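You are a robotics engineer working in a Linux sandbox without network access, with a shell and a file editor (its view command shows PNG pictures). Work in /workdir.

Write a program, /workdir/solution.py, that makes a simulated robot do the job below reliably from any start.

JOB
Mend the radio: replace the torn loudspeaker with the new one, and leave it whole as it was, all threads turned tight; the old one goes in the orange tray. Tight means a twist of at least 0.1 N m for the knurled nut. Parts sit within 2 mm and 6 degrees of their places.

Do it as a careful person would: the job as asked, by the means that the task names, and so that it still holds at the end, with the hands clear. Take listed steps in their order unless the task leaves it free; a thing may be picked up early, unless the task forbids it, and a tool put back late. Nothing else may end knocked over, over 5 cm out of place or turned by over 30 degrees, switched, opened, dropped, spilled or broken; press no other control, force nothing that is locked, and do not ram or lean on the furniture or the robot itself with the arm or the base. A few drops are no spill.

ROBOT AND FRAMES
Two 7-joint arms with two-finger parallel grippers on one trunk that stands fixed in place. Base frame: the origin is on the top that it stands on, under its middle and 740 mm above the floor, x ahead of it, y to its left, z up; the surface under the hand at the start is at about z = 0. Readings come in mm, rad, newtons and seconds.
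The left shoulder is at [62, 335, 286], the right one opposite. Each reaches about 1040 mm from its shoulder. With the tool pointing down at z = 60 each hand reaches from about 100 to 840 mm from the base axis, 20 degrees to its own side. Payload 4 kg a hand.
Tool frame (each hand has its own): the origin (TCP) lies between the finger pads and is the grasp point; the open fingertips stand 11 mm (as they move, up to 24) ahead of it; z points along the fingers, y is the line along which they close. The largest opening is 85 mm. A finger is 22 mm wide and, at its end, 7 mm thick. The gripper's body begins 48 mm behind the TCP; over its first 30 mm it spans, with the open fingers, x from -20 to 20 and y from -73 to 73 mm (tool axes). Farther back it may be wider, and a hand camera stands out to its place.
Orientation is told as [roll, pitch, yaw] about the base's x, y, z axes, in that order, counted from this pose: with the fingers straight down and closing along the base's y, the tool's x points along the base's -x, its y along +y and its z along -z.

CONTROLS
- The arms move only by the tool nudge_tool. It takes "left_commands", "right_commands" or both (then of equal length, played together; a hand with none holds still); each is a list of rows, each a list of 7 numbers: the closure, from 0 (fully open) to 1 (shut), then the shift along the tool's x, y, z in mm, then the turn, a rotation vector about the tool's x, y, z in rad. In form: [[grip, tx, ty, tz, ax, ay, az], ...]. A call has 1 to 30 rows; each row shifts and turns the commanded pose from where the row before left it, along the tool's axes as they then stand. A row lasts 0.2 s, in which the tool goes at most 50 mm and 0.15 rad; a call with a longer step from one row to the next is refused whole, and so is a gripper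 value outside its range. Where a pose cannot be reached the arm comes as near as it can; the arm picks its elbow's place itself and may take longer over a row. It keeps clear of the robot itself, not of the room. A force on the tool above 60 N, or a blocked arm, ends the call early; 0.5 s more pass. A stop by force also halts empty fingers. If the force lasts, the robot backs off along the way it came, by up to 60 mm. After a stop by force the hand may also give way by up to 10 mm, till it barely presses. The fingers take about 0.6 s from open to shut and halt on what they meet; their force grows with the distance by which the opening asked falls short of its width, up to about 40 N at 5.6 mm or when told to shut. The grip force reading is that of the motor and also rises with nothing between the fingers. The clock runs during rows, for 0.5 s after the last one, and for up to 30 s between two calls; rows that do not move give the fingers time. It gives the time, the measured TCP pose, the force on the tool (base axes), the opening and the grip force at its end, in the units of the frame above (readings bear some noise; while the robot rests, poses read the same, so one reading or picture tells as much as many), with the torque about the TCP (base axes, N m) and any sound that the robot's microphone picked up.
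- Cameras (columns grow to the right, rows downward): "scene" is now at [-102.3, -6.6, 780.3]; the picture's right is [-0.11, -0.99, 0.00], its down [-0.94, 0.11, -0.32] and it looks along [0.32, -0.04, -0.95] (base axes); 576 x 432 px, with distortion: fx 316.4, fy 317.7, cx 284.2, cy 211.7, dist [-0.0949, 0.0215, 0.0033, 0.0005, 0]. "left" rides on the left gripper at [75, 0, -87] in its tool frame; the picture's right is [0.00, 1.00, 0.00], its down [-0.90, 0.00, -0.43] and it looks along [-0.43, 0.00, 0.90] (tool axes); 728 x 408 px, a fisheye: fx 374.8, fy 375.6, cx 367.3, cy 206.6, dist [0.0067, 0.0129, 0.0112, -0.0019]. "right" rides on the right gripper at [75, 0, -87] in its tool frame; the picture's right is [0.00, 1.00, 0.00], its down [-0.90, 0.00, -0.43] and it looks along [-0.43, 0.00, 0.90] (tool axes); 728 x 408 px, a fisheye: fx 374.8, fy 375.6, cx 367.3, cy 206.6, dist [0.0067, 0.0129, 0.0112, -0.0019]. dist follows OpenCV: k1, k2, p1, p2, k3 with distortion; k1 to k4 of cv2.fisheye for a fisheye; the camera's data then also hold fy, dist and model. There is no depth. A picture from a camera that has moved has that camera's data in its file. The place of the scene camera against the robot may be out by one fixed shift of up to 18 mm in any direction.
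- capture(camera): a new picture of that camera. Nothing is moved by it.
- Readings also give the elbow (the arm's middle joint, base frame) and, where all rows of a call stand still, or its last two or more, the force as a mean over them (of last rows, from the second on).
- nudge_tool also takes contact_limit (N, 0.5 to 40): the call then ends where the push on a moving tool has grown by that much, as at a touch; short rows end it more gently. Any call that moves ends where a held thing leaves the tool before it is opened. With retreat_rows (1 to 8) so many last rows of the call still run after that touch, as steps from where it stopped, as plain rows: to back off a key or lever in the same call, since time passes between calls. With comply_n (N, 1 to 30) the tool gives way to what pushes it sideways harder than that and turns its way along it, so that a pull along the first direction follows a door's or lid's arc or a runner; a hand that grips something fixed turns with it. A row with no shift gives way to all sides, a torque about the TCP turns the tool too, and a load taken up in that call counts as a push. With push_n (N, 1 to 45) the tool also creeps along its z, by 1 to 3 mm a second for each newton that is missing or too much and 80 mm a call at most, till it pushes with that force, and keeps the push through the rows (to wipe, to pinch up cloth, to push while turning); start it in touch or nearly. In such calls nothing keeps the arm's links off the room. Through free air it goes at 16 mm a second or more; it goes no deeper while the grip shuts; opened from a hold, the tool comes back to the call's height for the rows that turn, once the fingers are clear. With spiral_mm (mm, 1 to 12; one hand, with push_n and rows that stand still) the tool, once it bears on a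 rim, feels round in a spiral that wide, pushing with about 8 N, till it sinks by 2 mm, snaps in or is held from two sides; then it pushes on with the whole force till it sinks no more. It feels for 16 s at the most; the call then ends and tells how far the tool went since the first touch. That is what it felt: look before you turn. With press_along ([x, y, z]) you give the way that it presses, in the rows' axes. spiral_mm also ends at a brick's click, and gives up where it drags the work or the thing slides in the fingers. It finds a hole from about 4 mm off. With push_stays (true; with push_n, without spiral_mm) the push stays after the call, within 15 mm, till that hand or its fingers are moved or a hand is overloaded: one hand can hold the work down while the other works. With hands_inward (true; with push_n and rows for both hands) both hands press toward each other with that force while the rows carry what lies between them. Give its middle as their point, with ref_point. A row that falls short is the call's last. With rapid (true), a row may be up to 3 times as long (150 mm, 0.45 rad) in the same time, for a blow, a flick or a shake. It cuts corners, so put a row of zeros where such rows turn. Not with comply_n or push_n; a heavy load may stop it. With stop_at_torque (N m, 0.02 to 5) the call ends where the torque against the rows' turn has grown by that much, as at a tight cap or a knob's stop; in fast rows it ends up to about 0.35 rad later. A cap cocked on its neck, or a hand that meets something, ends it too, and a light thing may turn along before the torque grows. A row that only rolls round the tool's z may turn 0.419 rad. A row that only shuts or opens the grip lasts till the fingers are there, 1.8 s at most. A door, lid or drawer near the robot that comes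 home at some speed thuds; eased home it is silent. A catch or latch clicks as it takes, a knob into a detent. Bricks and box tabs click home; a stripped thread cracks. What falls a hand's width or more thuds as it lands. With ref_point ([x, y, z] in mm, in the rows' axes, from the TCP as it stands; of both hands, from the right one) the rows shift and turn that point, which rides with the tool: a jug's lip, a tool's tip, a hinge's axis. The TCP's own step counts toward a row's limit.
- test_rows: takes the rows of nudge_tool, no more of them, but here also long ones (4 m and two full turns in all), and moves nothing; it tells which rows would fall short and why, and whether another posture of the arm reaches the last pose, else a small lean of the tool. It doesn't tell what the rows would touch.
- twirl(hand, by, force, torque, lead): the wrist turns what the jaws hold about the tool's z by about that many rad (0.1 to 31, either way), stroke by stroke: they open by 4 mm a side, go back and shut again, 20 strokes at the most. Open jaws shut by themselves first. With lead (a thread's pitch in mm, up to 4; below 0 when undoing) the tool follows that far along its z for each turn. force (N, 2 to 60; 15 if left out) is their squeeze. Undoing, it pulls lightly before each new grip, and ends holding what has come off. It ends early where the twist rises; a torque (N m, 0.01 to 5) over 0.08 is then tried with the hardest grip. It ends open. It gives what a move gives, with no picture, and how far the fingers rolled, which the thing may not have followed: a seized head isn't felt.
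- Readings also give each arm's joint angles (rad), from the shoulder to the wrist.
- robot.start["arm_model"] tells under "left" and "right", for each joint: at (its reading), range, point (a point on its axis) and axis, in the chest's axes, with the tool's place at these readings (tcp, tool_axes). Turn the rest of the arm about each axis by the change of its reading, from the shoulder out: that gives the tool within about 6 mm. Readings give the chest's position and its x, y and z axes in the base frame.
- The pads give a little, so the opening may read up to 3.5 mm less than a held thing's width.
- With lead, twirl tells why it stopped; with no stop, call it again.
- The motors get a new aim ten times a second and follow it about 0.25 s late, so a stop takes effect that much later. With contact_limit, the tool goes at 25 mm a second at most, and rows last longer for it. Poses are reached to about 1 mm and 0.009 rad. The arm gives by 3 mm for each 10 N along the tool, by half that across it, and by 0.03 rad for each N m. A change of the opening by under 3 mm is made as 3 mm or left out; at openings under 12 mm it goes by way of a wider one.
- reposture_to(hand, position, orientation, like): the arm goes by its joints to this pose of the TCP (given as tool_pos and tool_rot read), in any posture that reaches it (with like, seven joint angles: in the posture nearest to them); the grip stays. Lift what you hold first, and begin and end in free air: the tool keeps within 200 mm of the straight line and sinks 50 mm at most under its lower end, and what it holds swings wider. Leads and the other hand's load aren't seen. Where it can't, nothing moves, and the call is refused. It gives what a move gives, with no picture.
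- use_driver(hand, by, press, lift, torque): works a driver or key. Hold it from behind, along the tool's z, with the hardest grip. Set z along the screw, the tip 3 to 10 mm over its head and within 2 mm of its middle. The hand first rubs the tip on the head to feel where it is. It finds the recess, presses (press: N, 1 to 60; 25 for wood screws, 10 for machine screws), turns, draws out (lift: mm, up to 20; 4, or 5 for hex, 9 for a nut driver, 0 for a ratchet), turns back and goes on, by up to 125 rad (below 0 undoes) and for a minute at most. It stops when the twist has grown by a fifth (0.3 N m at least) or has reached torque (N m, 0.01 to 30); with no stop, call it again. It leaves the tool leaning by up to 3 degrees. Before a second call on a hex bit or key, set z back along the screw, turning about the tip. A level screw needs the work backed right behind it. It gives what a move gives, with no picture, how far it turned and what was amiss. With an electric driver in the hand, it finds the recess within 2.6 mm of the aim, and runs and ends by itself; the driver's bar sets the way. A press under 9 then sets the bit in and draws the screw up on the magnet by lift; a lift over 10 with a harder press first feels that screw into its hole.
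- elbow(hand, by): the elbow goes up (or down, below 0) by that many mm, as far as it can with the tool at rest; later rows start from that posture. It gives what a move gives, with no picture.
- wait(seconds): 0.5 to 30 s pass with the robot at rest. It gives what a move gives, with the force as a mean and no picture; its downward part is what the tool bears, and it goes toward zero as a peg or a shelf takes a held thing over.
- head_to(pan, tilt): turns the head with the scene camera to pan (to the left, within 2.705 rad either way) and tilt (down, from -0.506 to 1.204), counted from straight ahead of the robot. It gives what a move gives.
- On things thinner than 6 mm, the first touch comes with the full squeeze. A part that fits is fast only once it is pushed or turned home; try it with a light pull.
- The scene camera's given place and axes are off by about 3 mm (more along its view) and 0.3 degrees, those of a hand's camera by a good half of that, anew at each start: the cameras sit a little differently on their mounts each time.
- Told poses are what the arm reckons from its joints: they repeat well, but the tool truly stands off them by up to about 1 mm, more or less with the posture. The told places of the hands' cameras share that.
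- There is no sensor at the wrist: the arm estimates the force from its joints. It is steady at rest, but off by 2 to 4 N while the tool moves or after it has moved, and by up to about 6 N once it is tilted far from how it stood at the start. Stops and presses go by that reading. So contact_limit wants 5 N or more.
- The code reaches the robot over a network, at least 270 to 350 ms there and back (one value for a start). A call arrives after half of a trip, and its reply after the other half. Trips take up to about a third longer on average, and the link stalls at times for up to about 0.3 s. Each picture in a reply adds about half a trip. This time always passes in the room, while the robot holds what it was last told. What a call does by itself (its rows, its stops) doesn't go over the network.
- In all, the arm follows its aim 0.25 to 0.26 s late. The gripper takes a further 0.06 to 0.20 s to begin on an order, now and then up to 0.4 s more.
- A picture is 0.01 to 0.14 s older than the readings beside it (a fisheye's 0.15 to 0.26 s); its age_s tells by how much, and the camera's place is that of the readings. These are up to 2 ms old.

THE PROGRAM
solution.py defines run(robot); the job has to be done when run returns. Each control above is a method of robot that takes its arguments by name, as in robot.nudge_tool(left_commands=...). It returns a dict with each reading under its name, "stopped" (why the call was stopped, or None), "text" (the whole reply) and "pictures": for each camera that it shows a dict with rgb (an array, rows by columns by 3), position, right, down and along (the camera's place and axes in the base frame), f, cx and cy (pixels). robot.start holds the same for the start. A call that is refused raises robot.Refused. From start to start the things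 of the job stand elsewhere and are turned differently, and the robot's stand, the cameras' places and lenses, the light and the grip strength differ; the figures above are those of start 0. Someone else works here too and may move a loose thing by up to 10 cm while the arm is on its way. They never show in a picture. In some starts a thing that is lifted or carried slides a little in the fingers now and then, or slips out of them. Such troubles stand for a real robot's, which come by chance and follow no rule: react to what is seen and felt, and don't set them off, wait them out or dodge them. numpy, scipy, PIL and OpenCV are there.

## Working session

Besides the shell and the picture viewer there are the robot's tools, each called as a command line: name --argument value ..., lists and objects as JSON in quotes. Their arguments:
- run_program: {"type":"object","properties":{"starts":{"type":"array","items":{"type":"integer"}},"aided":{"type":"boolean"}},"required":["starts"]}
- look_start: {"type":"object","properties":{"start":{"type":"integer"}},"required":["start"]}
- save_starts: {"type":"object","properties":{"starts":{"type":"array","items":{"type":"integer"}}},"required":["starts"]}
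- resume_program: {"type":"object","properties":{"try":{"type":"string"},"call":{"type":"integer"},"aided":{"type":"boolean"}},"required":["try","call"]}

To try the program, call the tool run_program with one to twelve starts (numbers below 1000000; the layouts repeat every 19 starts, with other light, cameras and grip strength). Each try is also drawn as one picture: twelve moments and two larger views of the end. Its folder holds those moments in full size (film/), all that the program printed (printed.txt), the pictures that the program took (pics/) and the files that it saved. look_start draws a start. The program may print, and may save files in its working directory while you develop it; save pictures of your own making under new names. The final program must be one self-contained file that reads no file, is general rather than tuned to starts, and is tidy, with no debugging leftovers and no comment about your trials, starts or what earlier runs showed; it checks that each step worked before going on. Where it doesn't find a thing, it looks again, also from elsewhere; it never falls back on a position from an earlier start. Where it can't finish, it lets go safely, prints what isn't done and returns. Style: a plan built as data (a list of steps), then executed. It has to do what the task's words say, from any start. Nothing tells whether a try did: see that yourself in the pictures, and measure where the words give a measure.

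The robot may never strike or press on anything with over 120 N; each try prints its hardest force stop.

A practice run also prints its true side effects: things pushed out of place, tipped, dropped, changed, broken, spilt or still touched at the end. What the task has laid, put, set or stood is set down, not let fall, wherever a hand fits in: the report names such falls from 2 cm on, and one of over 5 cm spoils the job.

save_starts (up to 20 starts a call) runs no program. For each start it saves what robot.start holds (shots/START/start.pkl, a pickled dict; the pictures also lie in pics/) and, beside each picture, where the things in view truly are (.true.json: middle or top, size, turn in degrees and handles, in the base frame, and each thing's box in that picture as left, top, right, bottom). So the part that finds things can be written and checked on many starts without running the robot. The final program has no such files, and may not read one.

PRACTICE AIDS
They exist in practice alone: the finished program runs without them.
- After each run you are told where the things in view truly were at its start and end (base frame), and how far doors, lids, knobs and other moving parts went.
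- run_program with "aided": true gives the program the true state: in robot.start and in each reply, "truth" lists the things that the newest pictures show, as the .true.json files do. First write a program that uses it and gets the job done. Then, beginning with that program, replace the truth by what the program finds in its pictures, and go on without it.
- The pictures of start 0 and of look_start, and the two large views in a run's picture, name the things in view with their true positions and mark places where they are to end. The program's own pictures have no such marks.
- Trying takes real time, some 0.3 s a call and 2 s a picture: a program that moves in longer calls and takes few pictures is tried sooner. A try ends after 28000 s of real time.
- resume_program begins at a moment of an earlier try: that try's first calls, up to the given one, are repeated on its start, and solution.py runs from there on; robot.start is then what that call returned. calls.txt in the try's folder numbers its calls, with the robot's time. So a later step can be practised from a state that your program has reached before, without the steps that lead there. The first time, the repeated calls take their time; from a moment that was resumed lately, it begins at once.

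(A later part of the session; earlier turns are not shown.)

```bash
    def find_things(self):
        """Survey the table, and correct the scene camera's place by a closer look at the radio."""
        self.survey(LOOSE_THINGS)
        rough = self.world.places[RADIO]
        if self.search(RADIO) > 30:
            raise Trouble("the radio has moved since the survey")
        self.home = self.world.places[RADIO]
        shift = (self.home - rough) * (1, 1, 0, 0)
        self.rig.shifts["scene"] += shift[:3]
        places = {thing: place + shift for thing, place in self.world.places.items()}
        self.world = replace(self.world, places={**places, RADIO: self.home}, span=tuple(self.world.span + shift[0]))

    def move_radio(self, place):
        hand = self.fetch(RADIO, lambda: self.planner.carry_to(self.world, holds_for(RADIO), place)).hand
        self.bring_over(hand, place)
        self.set_down(hand, place)
        self.see(self.rig.view(hand), RADIO)

    def make_room(self):
        """Have the radio where both hands can work on it, and book spots for its large parts."""
        self.world = self.world.unbooked()
        bench = self.planner.bench(self.world)
        if bench is None:
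            raise Trouble("there is no place where both hands can work on the radio")
        if bench is not self.world.places[RADIO]:
            self.move_radio(bench)
        planned = self.planner.layout(self.world.setting(RADIO, bench))
        self.world = (planned or self.world).setting(RADIO, self.world.places[RADIO])

    def calibrate(self, hand):
        """Find how the hand's camera is off its given place, from how the radio seems to move as the hand turns."""
        points = [self.world.seat(part) for part in (PANEL, *NUTS.values())]
        poses = max((self.planner.lookouts(self.world, hand, point, 108.0) for point in points),
                    key=lambda poses: min(len(poses), 7))
        if len(poses) < 4:
            raise Trouble(f"the {hand} hand cannot turn over the radio")
        spread = min((len(poses) - 1) // 2, 3)
        outline, shots = self.world.outline(RADIO), []
        self.rig.shifts[hand] = np.zeros(3)
        poses = poses[(len(poses) - 1) // 2 - spread::spread][:3]
        for pose in sorted(poses, key=lambda pose: -SIDE[hand] * pose[3]):
            self.alone(hand, pose, LOOK_OPENING)
            view = self.rig.view(hand)
            self.see(view, RADIO)
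            shots.append((view, axes_of(self.rig.pose(hand)), view.fit(outline, self.world.places[RADIO], rises=True).place))
        z = np.mean([place[2] for _, _, place in shots])
        seen = np.array([view.fit(outline, (*place[:2], z, place[3])).place for view, _, place in shots])
        effect = np.vstack([np.c_[np.eye(2), -axes[:2, :2]] for _, axes, _ in shots])
        solution = np.linalg.lstsq(effect, seen[:, :2].ravel(), rcond=None)[0]
        if np.abs(effect @ solution - seen[:, :2].ravel()).max() > 1.5:
            raise Trouble("the views of the radio do not agree")
        self.rig.shifts[hand] = np.array([*solution[2:], z])
        self.world = self.world.setting(RADIO, (*solution[:2], 0.0, seen[:, 3].mean()))

    def ready_speaker(self):
        """Bring the new loudspeaker to where a hand can take it straight into the radio."""
        holds, seat = holds_for(NEW_SPEAKER), self.world.seat(NEW_SPEAKER)
        if not self.planner.carry_to(self.world, holds, seat):
            drop = self.fetch(NEW_SPEAKER, lambda: self.planner.relay(self.world, holds, seat))
            self.stow(drop.hand, drop.low)

    def station(self, end):
        station = next(self.planner.stations(self.world, end), None)
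        if not station:
            raise Trouble(f"the hands cannot both come to the {SHAFTS[end]} shaft")
        return station

    def man(self, part, share):
        """Bring one hand over the part's shaft, that far through its sweep, and hold the radio down with the other."""
        rig, hold = self.rig, Hold.meant(part)
        for _ in range(4):
            station, seat = self.station(part.end), self.world.seat(part)
            low = hold.pose(seat, np.interp(share, (0, 1), station.yaws))
            self.alone(station.hand, raised(low, hover_rise(self.world, seat)), part.width + GAPE,
                       [low, *(hold.pose(seat, yaw) for yaw in station.yaws)])
            if self.see(rig.view(station.hand), RADIO) < 3:
                break
        else:
            raise Trouble("the radio does not stay in one place")
        holder = OTHER[station.hand]
        self.travel(holder, raised(station.press, PRESS_RISE), 0.0, [station.press])
        if not rig.descend(holder, raised(station.press, -5)) or rig.pose(holder)[2] > station.press[2] + 3.5:
            raise Trouble("the holding hand did not find the panel")
        rig.play(holder, [raised(rig.pose(holder), -4)])
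        return station.hand, low[3], station.yaws[1] - station.yaws[0]

    def stop_holding(self, hand):
        self.rig.rise(hand, self.rig.pose(hand)[2] + PRESS_RISE + 4)
        self.retire(hand)

    def pull_off(self, knob):
        if knob in self.world.fitted:
            hand, yaw, _ = self.man(knob, 0.5)
            seat, z = self.world.seat(knob), self.rig.pose(hand)[2]
            self.lift(hand, self.grasp(hand, Hold.meant(knob), yaw, seat), z)
            self.stop_holding(OTHER[hand])
            self.stow(hand, seat)

    def go_round(self, hand, nut, yaw, z):
        """Put the open fingers round the nut that stands at height z, right about its shaft."""
        low = Hold.meant(nut).pose(np.r_[self.world.seat(nut)[:2], z, 0.0], yaw)
        self.rig.openings[hand] = NUT_OPENING
        if self.rig.descend(hand, low, 4.0) and self.rig.pose(hand)[2] > low[2] + 2:
            raise Trouble(f"the fingers met something on their way round the {nut.name}")
        self.rig.move(hand, [low])

    def stroke(self, hand, nut, angle, press=0.0):
        """Grip the nut, turn it, let go and turn back."""
        ajar = closure(NUT_OPENING)
        down, up = ([[grip, 0, 0, way * press, 0, 0, 0]] * bool(press) for grip, way in ((1, 1), (ajar, -1)))
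        before = self.rig.pose(hand)
        stopped = self.rig.send(hand, [[1, 0, 0, 0, 0, 0, 0], *down, *roll(1, angle),
                                       [ajar, 0, 0, 0, 0, 0, 0], *up, *roll(ajar, -angle)])
        if stopped or abs(self.rig.pose(hand)[3] - before[3]) > 0.1:
            raise Trouble(f"the hand was stopped while turning the {nut.name}")
        self.turns[nut] -= angle / (2 * math.pi)

    def unscrew(self, nut):
        if nut in self.world.fitted:
            hand, yaw, sweep = self.man(nut, 0.0)
            seat, z = self.world.seat(nut), self.rig.pose(hand)[2]
            self.go_round(hand, nut, yaw, PANEL_TOP)
            self.turns[nut] = min(self.turns[nut], NUT_TURNS - 1)
            while self.turns[nut] < NUT_TURNS + 1.2:
                self.stroke(hand, nut, -sweep)
            self.rig.rise(hand, self.rig.pose(hand)[2] + THREAD_TOP - PANEL_TOP + 1)
            self.lift(hand, self.grasp(hand, Hold.meant(nut), yaw, np.r_[seat[:2], THREAD_TOP, seat[3]]), z)
            self.stop_holding(OTHER[hand])
            self.stow(hand, seat)

    def take_out(self, part):
        if part in self.world.fitted:
            drop = self.fetch(part, lambda: self.planner.carry_aside(self.world, holds_for(part)))
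            self.stow(drop.hand, drop.low)

    def tray_floor(self):
        return self.world.places[TRAY] + (0, 0, TRAY_FLOOR, 0)

    def discard(self, speaker):
        hand = self.fetch_for(speaker, self.tray_floor)
        for _ in range(3):
            self.bring_over(hand, self.tray_floor())
            if self.see(self.rig.view(hand), TRAY) < 12:
                return self.set_down(hand, self.tray_floor())
        raise Trouble("the tray does not stay in one place")

    def check_hold(self, hand, view):
        """Measure how the thing sits in the hand."""
        hold, pose = self.rig.holds[hand], self.rig.pose(hand)
        thing, meant = hold.thing, hold.place(pose)
        sighting = view.best_match(thing, thing.outline, meant, 6.0, 0.05)
        if sighting.score < SURE or apart(thing, meant, sighting.place) > 2.5:
            raise Trouble(f"the {thing.name} has shifted in the fingers")
        self.rig.holds[hand] = hold.seen(sighting.place, pose)

    def put_in(self, part):
        """Set the part into its seat; a nut goes as far as its thread."""
        if part in self.world.fitted:
            return
        rig = self.rig

        def seat():
            place = self.world.seat(part)
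            return np.r_[place[:2], THREAD_TOP, place[3]] if part in NUTS.values() else place

        hands = HANDS
        if part is PANEL:
            carry = self.planner.carry_to(self.world, holds_for(part), seat())
            if carry:
                self.alone(carry[1].hand, carry[1].high, part.width + GAPE)
                self.see(rig.view(carry[1].hand), RADIO)
                hands = [carry[1].hand]
        hand = self.fetch_for(part, seat, hands)
        for _ in range(3):
            site = self.bring_over(hand, seat())
            view = rig.view(hand)
            self.check_hold(hand, view)
            if part is not PANEL and self.see(view, RADIO) > 7:
                continue
            if self.insert(hand, seat()):
                rig.let_go(hand)
                self.world = self.world.fitting(part)
                rig.rise(hand, site.high[2])
                return
            rig.rise(hand, site.high[2])
        raise Trouble(f"the {part.name} does not go into its seat")

    def insert(self, hand, seat):
        """Lower the held part into its seat; tells whether it went home."""
        rig, hold = self.rig, self.rig.holds[hand]
        part, start = hold.thing, rig.pose(hand)
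        low = hold.pose(seat, start[3] + (wrap(seat[3] + hold.turn - start[3]) if part.keyed else 0))
        depth = part.entry - seat[2] + 3
        rig.move(hand, [at_height(low, start[2]), raised(low, depth)])
        if not rig.descend(hand, raised(low, -3), depth + 3):
            return False
        if part in KNOBS.values() and rig.pose(hand)[2] < low[2] + 3.5:
            for force in (20.0, 30.0):
                rig.push(hand, force, 6)
                if rig.heard("snap"):
                    return True
            return False
        return rig.pose(hand)[2] < low[2] + 2.0

    def slips(self, hand, nut, angle):
        """One stroke in which the fingers' width tells whether they ride over the corners of a tight nut."""
        rig, widths, ajar = self.rig, [], closure(NUT_OPENING)
        for rows in ([[1, 0, 0, 0, 0, 0, 0], *roll(1, angle - 0.6)], *[roll(1, 0.2)] * 3):
            rig.send(hand, rows)
            widths.append(rig.width(hand))
        rig.send(hand, [[ajar, 0, 0, 0, 0, 0, 0], *roll(ajar, -angle)])
        if min(widths) < nut.width - 3:
            raise Trouble(f"the fingers have lost the {nut.name}")
        return max(widths) - min(widths) > 1.0

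    def tighten(self, nut):
        rig = self.rig
        hand, yaw, sweep = self.man(nut, 1.0)
        z = rig.pose(hand)[2]
        self.go_round(hand, nut, yaw, PANEL_TOP)
        self.turns[nut] = min(self.turns[nut], NUT_TURNS)
        while self.turns[nut] > 0:
            self.stroke(hand, nut, sweep, 0.8 if self.turns[nut] > NUT_TURNS - 2 else 0.0)
        slipped = 0
        for _ in range(16):
            slipped = slipped + 1 if self.slips(hand, nut, math.pi / 2) else 0
            if slipped == 2:
                break
        top = Hold.meant(nut).pose(self.world.seat(nut), yaw) + (0, 0, nut.height - nut.bite, 0, 0, 0)
        rig.rise(hand, top[2] + 9)
        rig.jaws(hand, 12.0)
        down = rig.descend(hand, raised(top, -4), 13.0) and rig.pose(hand)[2] < top[2] + 2
        rig.rise(hand, z)
        self.stop_holding(OTHER[hand])
        if slipped < 2 or not down:
            self.turns[nut] = 0.0 if down else 3.0
            raise Trouble(f"the {nut.name} is not tight on the panel")

    def restore_radio(self):
        """Put the radio back where it stood, or as near to that as it can be set down."""
        here = self.world.places[RADIO]
        away = (here - self.home) * (1, 1, 0, 0) / max(math.dist(here[:2], self.home[:2]), 30.0)
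        if apart(RADIO, here, self.home) > 15:
            places = [self.home + away * short for short in (0, 10, 20, 30)]
            self.move_radio(next((place for place in places
                                  if self.planner.carry_to(self.world, holds_for(RADIO), place)), self.home))

    def finish(self):
        for hand in HANDS:
            self.retire(hand)

    def recover(self, trouble):
        """Come out of a mishap to a known state: hands empty and at rest, and all things found."""
        if isinstance(trouble, Slipped):
            self.world = self.world.setting(trouble.thing, trouble.place * (1, 1, 0, 1))
        self.let_go_safely()
        if self.home is not None:
            if isinstance(trouble, (Slipped, Missing)):
                self.search(trouble.thing)

    def let_go_safely(self):
        for hand in HANDS:
            self.back_out(hand)
        for hand in sorted(HANDS, key=lambda hand: bool(self.rig.holds[hand])):
            if self.rig.holds[hand]:
                self.stow(hand, self.rig.pose(hand))
            self.retire(hand)


# ---------------------------------------------------------------- the plan

PLAN = [
    ("move the arms out of the way", Mender.clear_arms),
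    ("find the radio, the tray and the new loudspeaker", Mender.find_things),
    ("set the radio where both hands can work on it", Mender.make_room),
    *[(f"true up the {hand} hand's camera", Mender.calibrate, hand) for hand in HANDS],
    ("bring the new loudspeaker within reach", Mender.ready_speaker),
    *[(f"pull off the {knob.name}", Mender.pull_off, knob) for knob in KNOBS.values()],
    *[(f"unscrew the {nut.name}", Mender.unscrew, nut) for nut in NUTS.values()],
    ("lift off the front panel", Mender.take_out, PANEL),
    ("lift out the clamp ring with the grille", Mender.take_out, RING),
    ("lay the torn loudspeaker in the tray", Mender.discard, OLD_SPEAKER),
    ("seat the new loudspeaker", Mender.put_in, NEW_SPEAKER),
    ("put back the clamp ring with the grille", Mender.put_in, RING),
    ("put back the front panel", Mender.put_in, PANEL),
    *[step for nut in NUTS.values() for step in ((f"set the {nut.name} on its shaft", Mender.put_in, nut),
                                                 (f"turn the {nut.name} tight", Mender.tighten, nut))],
    *[(f"press on the {knob.name}", Mender.put_in, knob) for knob in KNOBS.values()],
    ("put the radio back in its place", Mender.restore_radio),
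    ("take the hands clear", Mender.finish),
]
ATTEMPTS = 4


def carry_out(mender, robot, words, action, *things):
    trouble = None
    for _ in range(ATTEMPTS):
        try:
            if trouble:
                mender.recover(trouble)
            action(mender, *things)
            return True
        except (Trouble, robot.Refused) as error:
            print(f"While trying to {words}: {error}.")
            trouble = error
    return False


def run(robot):
    mender = Mender(robot)
    for number, step in enumerate(PLAN):
        if not carry_out(mender, robot, *step):
            carry_out(mender, robot, "let go safely", Mender.let_go_safely)
            print("Not done: " + "; ".join(words for words, *_ in PLAN[number:]) + ".")
            return
    print("The radio is mended, and the torn loudspeaker is in the tray.")
EOF
python3 - <<'EOF'
s=open('/workdir/src/f_plan.py').read()
s=s.replace("def sites(self, world, hand, hold, place, yaws, room=0.0):","def sites(self, world, hand, hold, place, yaws, room=0.0, spare=SPARE):")
s=s.replace("space = self.space(world, hand, (hold.thing, bearer))","space = self.space(world, hand, (hold.thing, bearer), spare)")
s=s.replace('''    def drops(self, world, hand, hold, place):
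        return self.sites(world, hand, hold, place, self.yaws(world, hand, hold.thing, place, hold.turn))
''','''    def drops(self, world, hand, hold, place, spare=SPARE):
        yaws = self.yaws(world, hand, hold.thing, place, hold.turn)
        return self.sites(world, hand, hold, place, yaws, spare=spare)
''')
open('/workdir/src/f_plan.py','w').write(s)
EOF
cat > dev/fake.py <<'EOF'
"""A crude stand-in for the robot, to try the planning on many layouts."""
from common import *
import lib
class Refused(Exception): pass
class Fake:
    Refused=Refused
    def __init__(s,seed,W):
        s.start=dict(start(seed)); s.arms=arms_of(s.start); s.W=W; s.t=0; s.r=dict(s.start); s.r['text']=''; s.calls=0; s.pics=0; s.m=None; s.worst={}
        s.p={h:np.array(s.r[h+'_tool_pos'],float) for h in HANDS}; s.A={h:Rotation.from_euler('xyz',s.r[h+'_tool_rot']).as_matrix()@DOWN for h in HANDS}
        s.tight=0
    def read(s,h,q):
        s.r=dict(s.r); s.r[h+'_tool_pos']=s.p[h].tolist(); s.r[h+'_tool_rot']=Rotation.from_matrix(s.A[h]@DOWN).as_euler('xyz').tolist(); s.r[h+'_joint angles']=list(q); s.r['time']=s.t; s.r['stopped']=None; s.r['text']=''
    def gripped(s,h):
        m=s.m
        if m.rig.holds[h]: return m.rig.holds[h].thing
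        if RADIO not in m.world.places: return None
        tip=s.p[h]+s.A[h][:,2]*22; best=None
        for t in [*m.world.unbooked().places,*m.world.fitted]:
            if t in (LEAFLET,TRAY): continue
            pl=m.world.place(t); d=math.dist(pl[:2],tip[:2]); dz=abs(tip[2]-pl[2]-t.bite-(3 if t.end else 0))
            if d<(80 if t is RADIO else 5) and dz<6.5 and (best is None or dz<best[0]): best=(dz,t)
        return best and best[1]
    def nudge_tool(s,left_commands=None,right_commands=None,contact_limit=None,push_n=None):
        h='left' if left_commands else 'right'; rows=left_commands or right_commands; assert 1<=len(rows)<=30
        q=np.array(s.r[h+'_joint angles']); s.calls+=1; s.t+=0.9; stopped=None; m=s.m; w=s.r[h+'_grip_width']
        for g,*v in rows:
            v=np.array(v); roll=not np.any(v[:5]); assert np.linalg.norm(v[:3])<=50 and np.linalg.norm(v[3:])<=(0.419 if roll else 0.15),v
            s.p[h]=s.p[h]+s.A[h]@v[:3]; s.A[h]=s.A[h]@Rotation.from_rotvec(v[3:]).as_matrix(); s.t+=0.2 if np.any(v) or len(rows)>1 and g<1 else 0.5
            pose=pose_from(s.p[h],s.A[h]); f=s.arms[h].follow(q,[pose,pose],-9); assert f,'unreachable'
            q=f[0][-1]; s.worst['room']=min(s.worst.get('room',9),s.arms[h].room(q).min())
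            t=s.gripped(h) if g==1 else None; w=t.width if t else 85*(1-g)
            if t and t in NUTS.values() and m.turns[t]<=0 and len(rows)==1 and np.any(v): s.tight+=1; w+=(s.tight%2)*1.4-0.7
            if contact_limit and v[2]>0.3:
                hold=m.rig.holds[h]; z=None
                if hold:
                    pl=hold.place(pose); pl1=pl+(0,0,9,0); b=m.world.bearer(pl1) ; z=pl[2]-(0 if b is None else 4 if b is TRAY else 42 if hold.thing in NUTS.values() else hold.thing.seat)
                else:
                    sp=carried(finger_spheres(w),pose[None])[0]; low=(sp[:,2]-sp[:,3]).min(); z=low-(36 if w<1 else 44 if w<13 else 0)
                if z<0: s.p[h][2]-=z; stopped='touch'; break
        s.read(h,q); s.r[h+'_grip_width']=w; s.r['stopped']=stopped
        if push_n and push_n>15: s.r['text']='heard: snap'
        return s.r
    def reposture_to(s,hand,position,orientation,like):
        s.p[hand]=np.array(position); s.A[hand]=Rotation.from_euler('xyz',orientation).as_matrix()@DOWN; s.t+=2; s.read(hand,like); s.worst['rep']=s.worst.get('rep',0)+1; return s.r
    def head_to(s,pan,tilt): return s.r
def fake_run(seed,W,verbose=False):
    R=Fake(seed,W); rng=np.random.default_rng(seed)
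    class V:
        def fit(s,o,place,turns=True,rises=False): return Sighting(np.array(place,float),1,1)
        def best_match(s,t,o,place,reach,twist): return Sighting(np.array(place,float),1,1)
    class M(Mender):
        def sight(s,view,thing,place,reach,twist=0.1): return place+np.r_[rng.normal(0,0.3,2),0,rng.normal(0,0.003)*bool(thing.period)]
        def survey(s,things):
            for h in HANDS: s.retire(h)
            if RADIO not in s.world.places: s.world=W
    m=M(R); R.m=m
    def view(c): R.pics+=1; R.t+=0.5; return V()
    m.rig.view=view; t0=time.process_time(); notes=[]
    for words,action,*things in PLAN:
        t1=time.process_time(); ts=R.t
        ok=carry_out(m,R,words,action,*things)
        if verbose: print(f'   {words}: sim {R.t-ts:.0f} cpu {time.process_time()-t1:.1f}',[m.world.places[t][:2].round() for t in things if t in m.world.places])
        if not ok: break
    return f'{"ok " if ok else "FAIL "+words} sim {R.t:.0f} calls {R.calls} pics {R.pics} cpu {time.process_time()-t0:.0f} {({k:round(float(v),2) for k,v in R.worst.items()})}'
if __name__=='__main__':
    for s in map(int,[a for a in sys.argv[1:] if a!='-v']): print(s,fake_run(s,true_world(s),'-v' in sys.argv),flush=True)
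EOF
cd dev; timeout 550 python3 fake.py -v 0
```

```text
   move the arms out of the way: sim 14 cpu 0.1 []
   find the radio, the tray and the new loudspeaker: sim 4 cpu 0.4 []
   set the radio where both hands can work on it: sim 0 cpu 5.0 []
   true up the left hand's camera: sim 15 cpu 0.2 []
While trying to true up the right hand's camera: the left hand finds no free way.
While trying to true up the right hand's camera: the left hand finds no free way.
While trying to true up the right hand's camera: the left hand finds no free way.
While trying to true up the right hand's camera: the left hand finds no free way.
   true up the right hand's camera: sim 0 cpu 1.6 []
0 FAIL true up the right hand's camera sim 33 calls 9 pics 4 cpu 7 {'room': 0.34, 'rep': 1.0}
```

```bash
cd /workdir; ls; wc -l src/*.py dev/*.py; cat src/a_kin.py src/b_body.py
```

```text
dev
old
pics
runs
shots
solution.py
src
start0
   140 src/a_kin.py
    92 src/b_body.py
    91 src/c_shapes.py
   200 src/d_vision.py
   155 src/e_world.py
   388 src/f_plan.py
   127 src/g_rig.py
   564 src/h_job.py
    87 dev/base.py
    17 dev/cam.py
    19 dev/common.py
    27 dev/e1.py
    31 dev/e10.py
    31 dev/e11.py
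    25 dev/e12.py
    25 dev/e13.py
    30 dev/e14.py
    13 dev/e15.py
    21 dev/e16.py
    23 dev/e2.py
    17 dev/e3.py
    16 dev/e4.py
    19 dev/e5.py
    29 dev/e6.py
    29 dev/e7.py
    15 dev/e8.py
    49 dev/e9.py
    66 dev/fake.py
    44 dev/kin0.py
     6 dev/lib.py
    19 dev/mont.py
    29 dev/ov.py
    48 dev/p1.py
    32 dev/p2.py
    20 dev/pr.py
    15 dev/rect.py
    11 dev/t1.py
    22 dev/t2.py
    15 dev/t3.py
    14 dev/t4.py
    18 dev/t5.py
    13 dev/t6.py
    16 dev/truths.py
    22 dev/v1.py
    14 dev/v2.py
    11 dev/v3.py
    28 dev/v4.py
  2743 total
import copy
import itertools
import math
from dataclasses import dataclass, replace

import cv2
import numpy as np
from scipy.ndimage import gaussian_filter1d
from scipy.spatial.transform import Rotation

HANDS = ("left", "right")
OTHER = {"left": "right", "right": "left"}
SIDE = {"left": 1, "right": -1}
DOWN = np.diag([-1.0, 1.0, -1.0])


class Trouble(Exception):
    """A step could not be done."""


# ---------------------------------------------------------------- geometry
# A pose is [x, y, z, yaw, lean_x, lean_y]: the tool points down, is turned by yaw and is then
# leant, the wrist going toward (lean_x, lean_y) by the length of that vector in rad.
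# A place is [x, y, z, yaw]: the middle of an upright thing's underside, and the way of its length.

def wrap(angle, period=2 * math.pi):
    return (angle + period / 2) % period - period / 2


def heading(angle):
    return np.array([math.cos(angle), math.sin(angle)])


def turn_z(angle):
    c, s = math.cos(angle), math.sin(angle)
    return np.array([[c, -s, 0.0], [s, c, 0.0], [0.0, 0.0, 1.0]])


def pose_of(xy, z, yaw, lean=(0.0, 0.0)):
    return np.array([xy[0], xy[1], z, yaw, lean[0], lean[1]], float)


def at_height(pose, z):
    return pose_of(pose, z, pose[3], pose[4:])


def raised(pose, by):
    return at_height(pose, pose[2] + by)


def axes_of(poses):
    """Tool axes (as columns) of one pose or of several."""
    poses = np.asarray(poses, float)
    zero = np.zeros_like(poses[..., 0])
    lean = Rotation.from_rotvec(np.stack([-poses[..., 5], poses[..., 4], zero], -1))
    yaw = Rotation.from_rotvec(np.stack([zero, zero, poses[..., 3]], -1))
    return (lean * yaw).as_matrix() @ DOWN


def pose_from(position, axes):
    back = -axes[:, 2]
    flat = math.hypot(back[0], back[1])
    lean = back[:2] * math.atan2(flat, back[2]) / max(flat, 1e-9)
    upright = Rotation.from_rotvec([lean[1], -lean[0], 0.0]).as_matrix() @ axes @ DOWN
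    return pose_of(position, position[2], math.atan2(upright[1, 0], upright[0, 0]), lean)


def between(a, b, step, turn):
    """Poses along the straight way from a (left out) to b."""
    d = b - a
    n = max(np.linalg.norm(d[:3]) / step, (abs(d[3]) + np.linalg.norm(d[4:])) / turn)
    n = max(1, math.ceil(n - 1e-9))
    return a + d * (np.arange(1, n + 1) / n)[:, None]


def tip_depth(width):
    """How far the fingertips stand ahead of the TCP at this opening."""
    return math.sqrt(57.0 ** 2 - (width / 2 - 6.0) ** 2) - 32.8


class Arm:
    """Kinematics of one arm, which spreads a motion over its joints by least squares."""

    def __init__(self, hand, model, chest):
        self.hand = hand
        self.home = np.array(model["at"], float)
        self.limits = np.array(model["range"], float)
        self.points = np.array(model["point"], float) + chest
        self.axes = np.array(model["axis"], float)
        self.axes /= np.linalg.norm(self.axes, axis=1)[:, None]
        self.tcp = np.array(model["tcp"], float) + chest
        self.tool = np.array(model["tool_axes"], float).T
        self.skew = np.array([np.cross(np.eye(3), axis) for axis in self.axes])
        self.skew2 = self.skew @ self.skew
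        self.shoulder = np.array([*self.points[0, :2], self.points[1, 2]])

    def middle_yaw(self, xy):
        """The tool's yaw over that point when the last joint is in the middle of its range."""
        return SIDE[self.hand] * math.pi + math.atan2(xy[1] - self.shoulder[1], xy[0] - self.shoulder[0])

    def yaws(self, xy, anchor, step):
        """The yaws that the wrist allows over that point, in steps from the anchor."""
        middle = self.middle_yaw(xy)
        return np.arange(anchor + math.ceil((middle - 3.0 - anchor) / step) * step, middle + 3.0, step)

    def room(self, joints):
        return np.minimum(joints - self.limits[:, 0], self.limits[:, 1] - joints)

    def forward(self, joints):
        """Joint points, joint axes, TCP and tool axes."""
        d = (joints - self.home)[:, None, None]
        turns = np.eye(3) + np.sin(d) * self.skew + (1 - np.cos(d)) * self.skew2
        chain = np.empty((8, 3, 3))
        chain[0] = np.eye(3)
        for i in range(7):
            chain[i + 1] = chain[i] @ turns[i]
        links = np.diff(np.vstack([self.points, self.tcp]), axis=0)
        points = self.points[0] + np.cumsum(np.einsum("nij,nj->ni", chain[1:], links), 0)
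        axes = np.einsum("nij,nj->ni", chain[:7], self.axes)
        return np.vstack([self.points[0], points[:6]]), axes, points[6], chain[7] @ self.tool

    def follow(self, joints, poses, room):
        """Joint angles and joint points along the poses; None where a joint nears its limit."""
        states, frames = [], []
        points, axes, tcp, tool = self.forward(joints)
        for pose, aim in zip(poses, axes_of(poses)):
            for _ in range(2):
                e = aim @ tool.T
                error = np.r_[(pose[:3] - tcp) / 1000,
                              (e[2, 1] - e[1, 2]) / 2, (e[0, 2] - e[2, 0]) / 2, (e[1, 0] - e[0, 1]) / 2]
                arms = (tcp - points) / 1000
                swing = axes[:, [1, 2, 0]] * arms[:, [2, 0, 1]] - axes[:, [2, 0, 1]] * arms[:, [1, 2, 0]]
                jacobian = np.hstack([swing, axes])
                joints = joints + jacobian @ np.linalg.solve(jacobian.T @ jacobian + 1e-6 * np.eye(6), error)
                points, axes, tcp, tool = self.forward(joints)
            if np.any(self.room(joints) < room) or np.linalg.norm(pose[:3] - tcp) > 5:
                return None
            states.append(joints)
            frames.append(points)
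        return np.array(states), np.array(frames)


# ---------------------------------------------------------------- clearances
# The robot is a cloud of spheres [x, y, z, radius]; what stands in the room is boxes and drums.

def mirrored(rows):
    return rows + [(x, -y, z, r) for x, y, z, r in rows]


def finger_spheres(width):
    y, tip = width / 2, tip_depth(width)
    rows = [(x, y + 3.8, tip - up, 4.2) for x in (-7.2, 0.0, 7.2) for up in (4.2, 11.0)]
    rows += [(x, y + 6.0, tip - up, 7.5) for x in (-5.0, 5.0) for up in (20.0, 31.0)]
    rows += [(x, y + out, tip - up, 12.0) for x in (-7.0, 7.0) for out, up in ((12.0, 46.0), (22.0, 56.0))]
    return np.array(mirrored(rows))


def palm_spheres(width):
    knuckle = 45.0 + width / 8
    rows = mirrored([(0, knuckle, -58, 20), (0, knuckle, -78, 20), (0, 24, -66, 22), (0, 20, -92, 26),
                     (54, 29, -156, 24), (20, 20, -158, 26)])
    rows += [(0, 0, -66, 22), (0, 0, -112, 39), (0, 0, -140, 41), (-36, 0, -92, 21),
             (78, 0, -98, 23), (54, 0, -110, 13), (58, 0, -158, 24)]
    rows += [(0, 0, -z, 42) for z in (175, 205, 235, 265, 295)]
    return np.array(rows, float)


def hand_spheres(width):
    return np.vstack([finger_spheres(width), palm_spheres(width)])


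def link_spheres(frames):
    """Spheres along the upper arm and the forearm, for joint points of shape (n, 7, 3)."""
    parts = []
    for a, b, count, radius in ((1, 3, 11, 52.0), (3, 5, 9, 48.0)):
        share = np.linspace(0, 1, count)[None, :, None]
        centres = frames[:, a, None] * (1 - share) + frames[:, b, None] * share
        parts.append(np.concatenate([centres, np.full((len(frames), count, 1), radius)], 2))
    return np.concatenate(parts, 1)


def carried(spheres, poses):
    """Spheres given in the tool's frame, in the base frame at each of the poses."""
    centres = np.einsum("nij,kj->nki", axes_of(poses), spheres[:, :3]) + poses[:, None, :3]
    return np.concatenate([centres, np.broadcast_to(spheres[:, 3:], centres.shape[:2] + (1,))], 2)


def rod(a, b, radius):
    count = math.ceil(math.dist(a, b) / (0.7 * radius)) + 1
    return np.c_[np.linspace(a, b, count), np.full(count, radius)]


def box(xy, yaw, length, width, bottom, top, rounding=0.0):
    """An upright box with rounded upright edges; a drum is a box that is all rounding."""
    return (xy[0], xy[1], (bottom + top) / 2, math.cos(yaw), math.sin(yaw),
            length / 2 - rounding, width / 2 - rounding, (top - bottom) / 2, rounding)


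def drum(xy, radius, bottom, top):
    return box(xy, 0.0, 2 * radius, 2 * radius, bottom, top, radius)


def corners(solid):
    x, y, z, cos, sin, *half, rounding = solid
    signs = np.array(list(itertools.product((-1, 1), repeat=3)))
    return (x, y, z) + signs * np.add(half, (rounding, rounding, 0)) @ turn_z(math.atan2(sin, cos)).T


def gap_to_boxes(spheres, boxes):
    """The least gap of each row of spheres (n, k, 4) to the boxes."""
    if not len(boxes) or not spheres.shape[1]:
        return np.full(len(spheres), np.inf)
    b = np.asarray(boxes, np.float32)
    s = spheres.astype(np.float32)[..., None]
    dx, dy = s[:, :, 0] - b[:, 0], s[:, :, 1] - b[:, 1]
    u = np.abs(dx * b[:, 3] + dy * b[:, 4]) - b[:, 5]
    v = np.abs(dy * b[:, 3] - dx * b[:, 4]) - b[:, 6]
    side = np.hypot(np.maximum(u, 0), np.maximum(v, 0)) + np.minimum(np.maximum(u, v), 0) - b[:, 8]
    up = np.abs(s[:, :, 2] - b[:, 2]) - b[:, 7]
    gap = np.hypot(np.maximum(side, 0), np.maximum(up, 0)) + np.minimum(np.maximum(side, up), 0)
    return (gap - s[:, :, 3]).min((1, 2))


def gap_to_spheres(spheres, others):
    a, b = spheres.astype(np.float32), others.astype(np.float32)
    square = (a[..., :3] ** 2).sum(-1)[..., None] + (b[:, :3] ** 2).sum(-1) - 2 * a[..., :3] @ b[:, :3].T
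    return (np.sqrt(np.maximum(square, 0)) - a[..., 3:] - b[:, 3]).min((1, 2))


POST = [drum((0, 0), 52, 0, 62), box((0, 0), 0, 176, 60, 66, 112, 8), box((-45, 0), 0, 90, 60, 66, 150, 8)]
MAST = np.vstack([rod((0, 0, 110), (-150, 0, 760), 22), [(-130, 0, 800, 75)]])
BASES = [drum((60, 330 * side), 48, 0, 286) for side in SIDE.values()]
```

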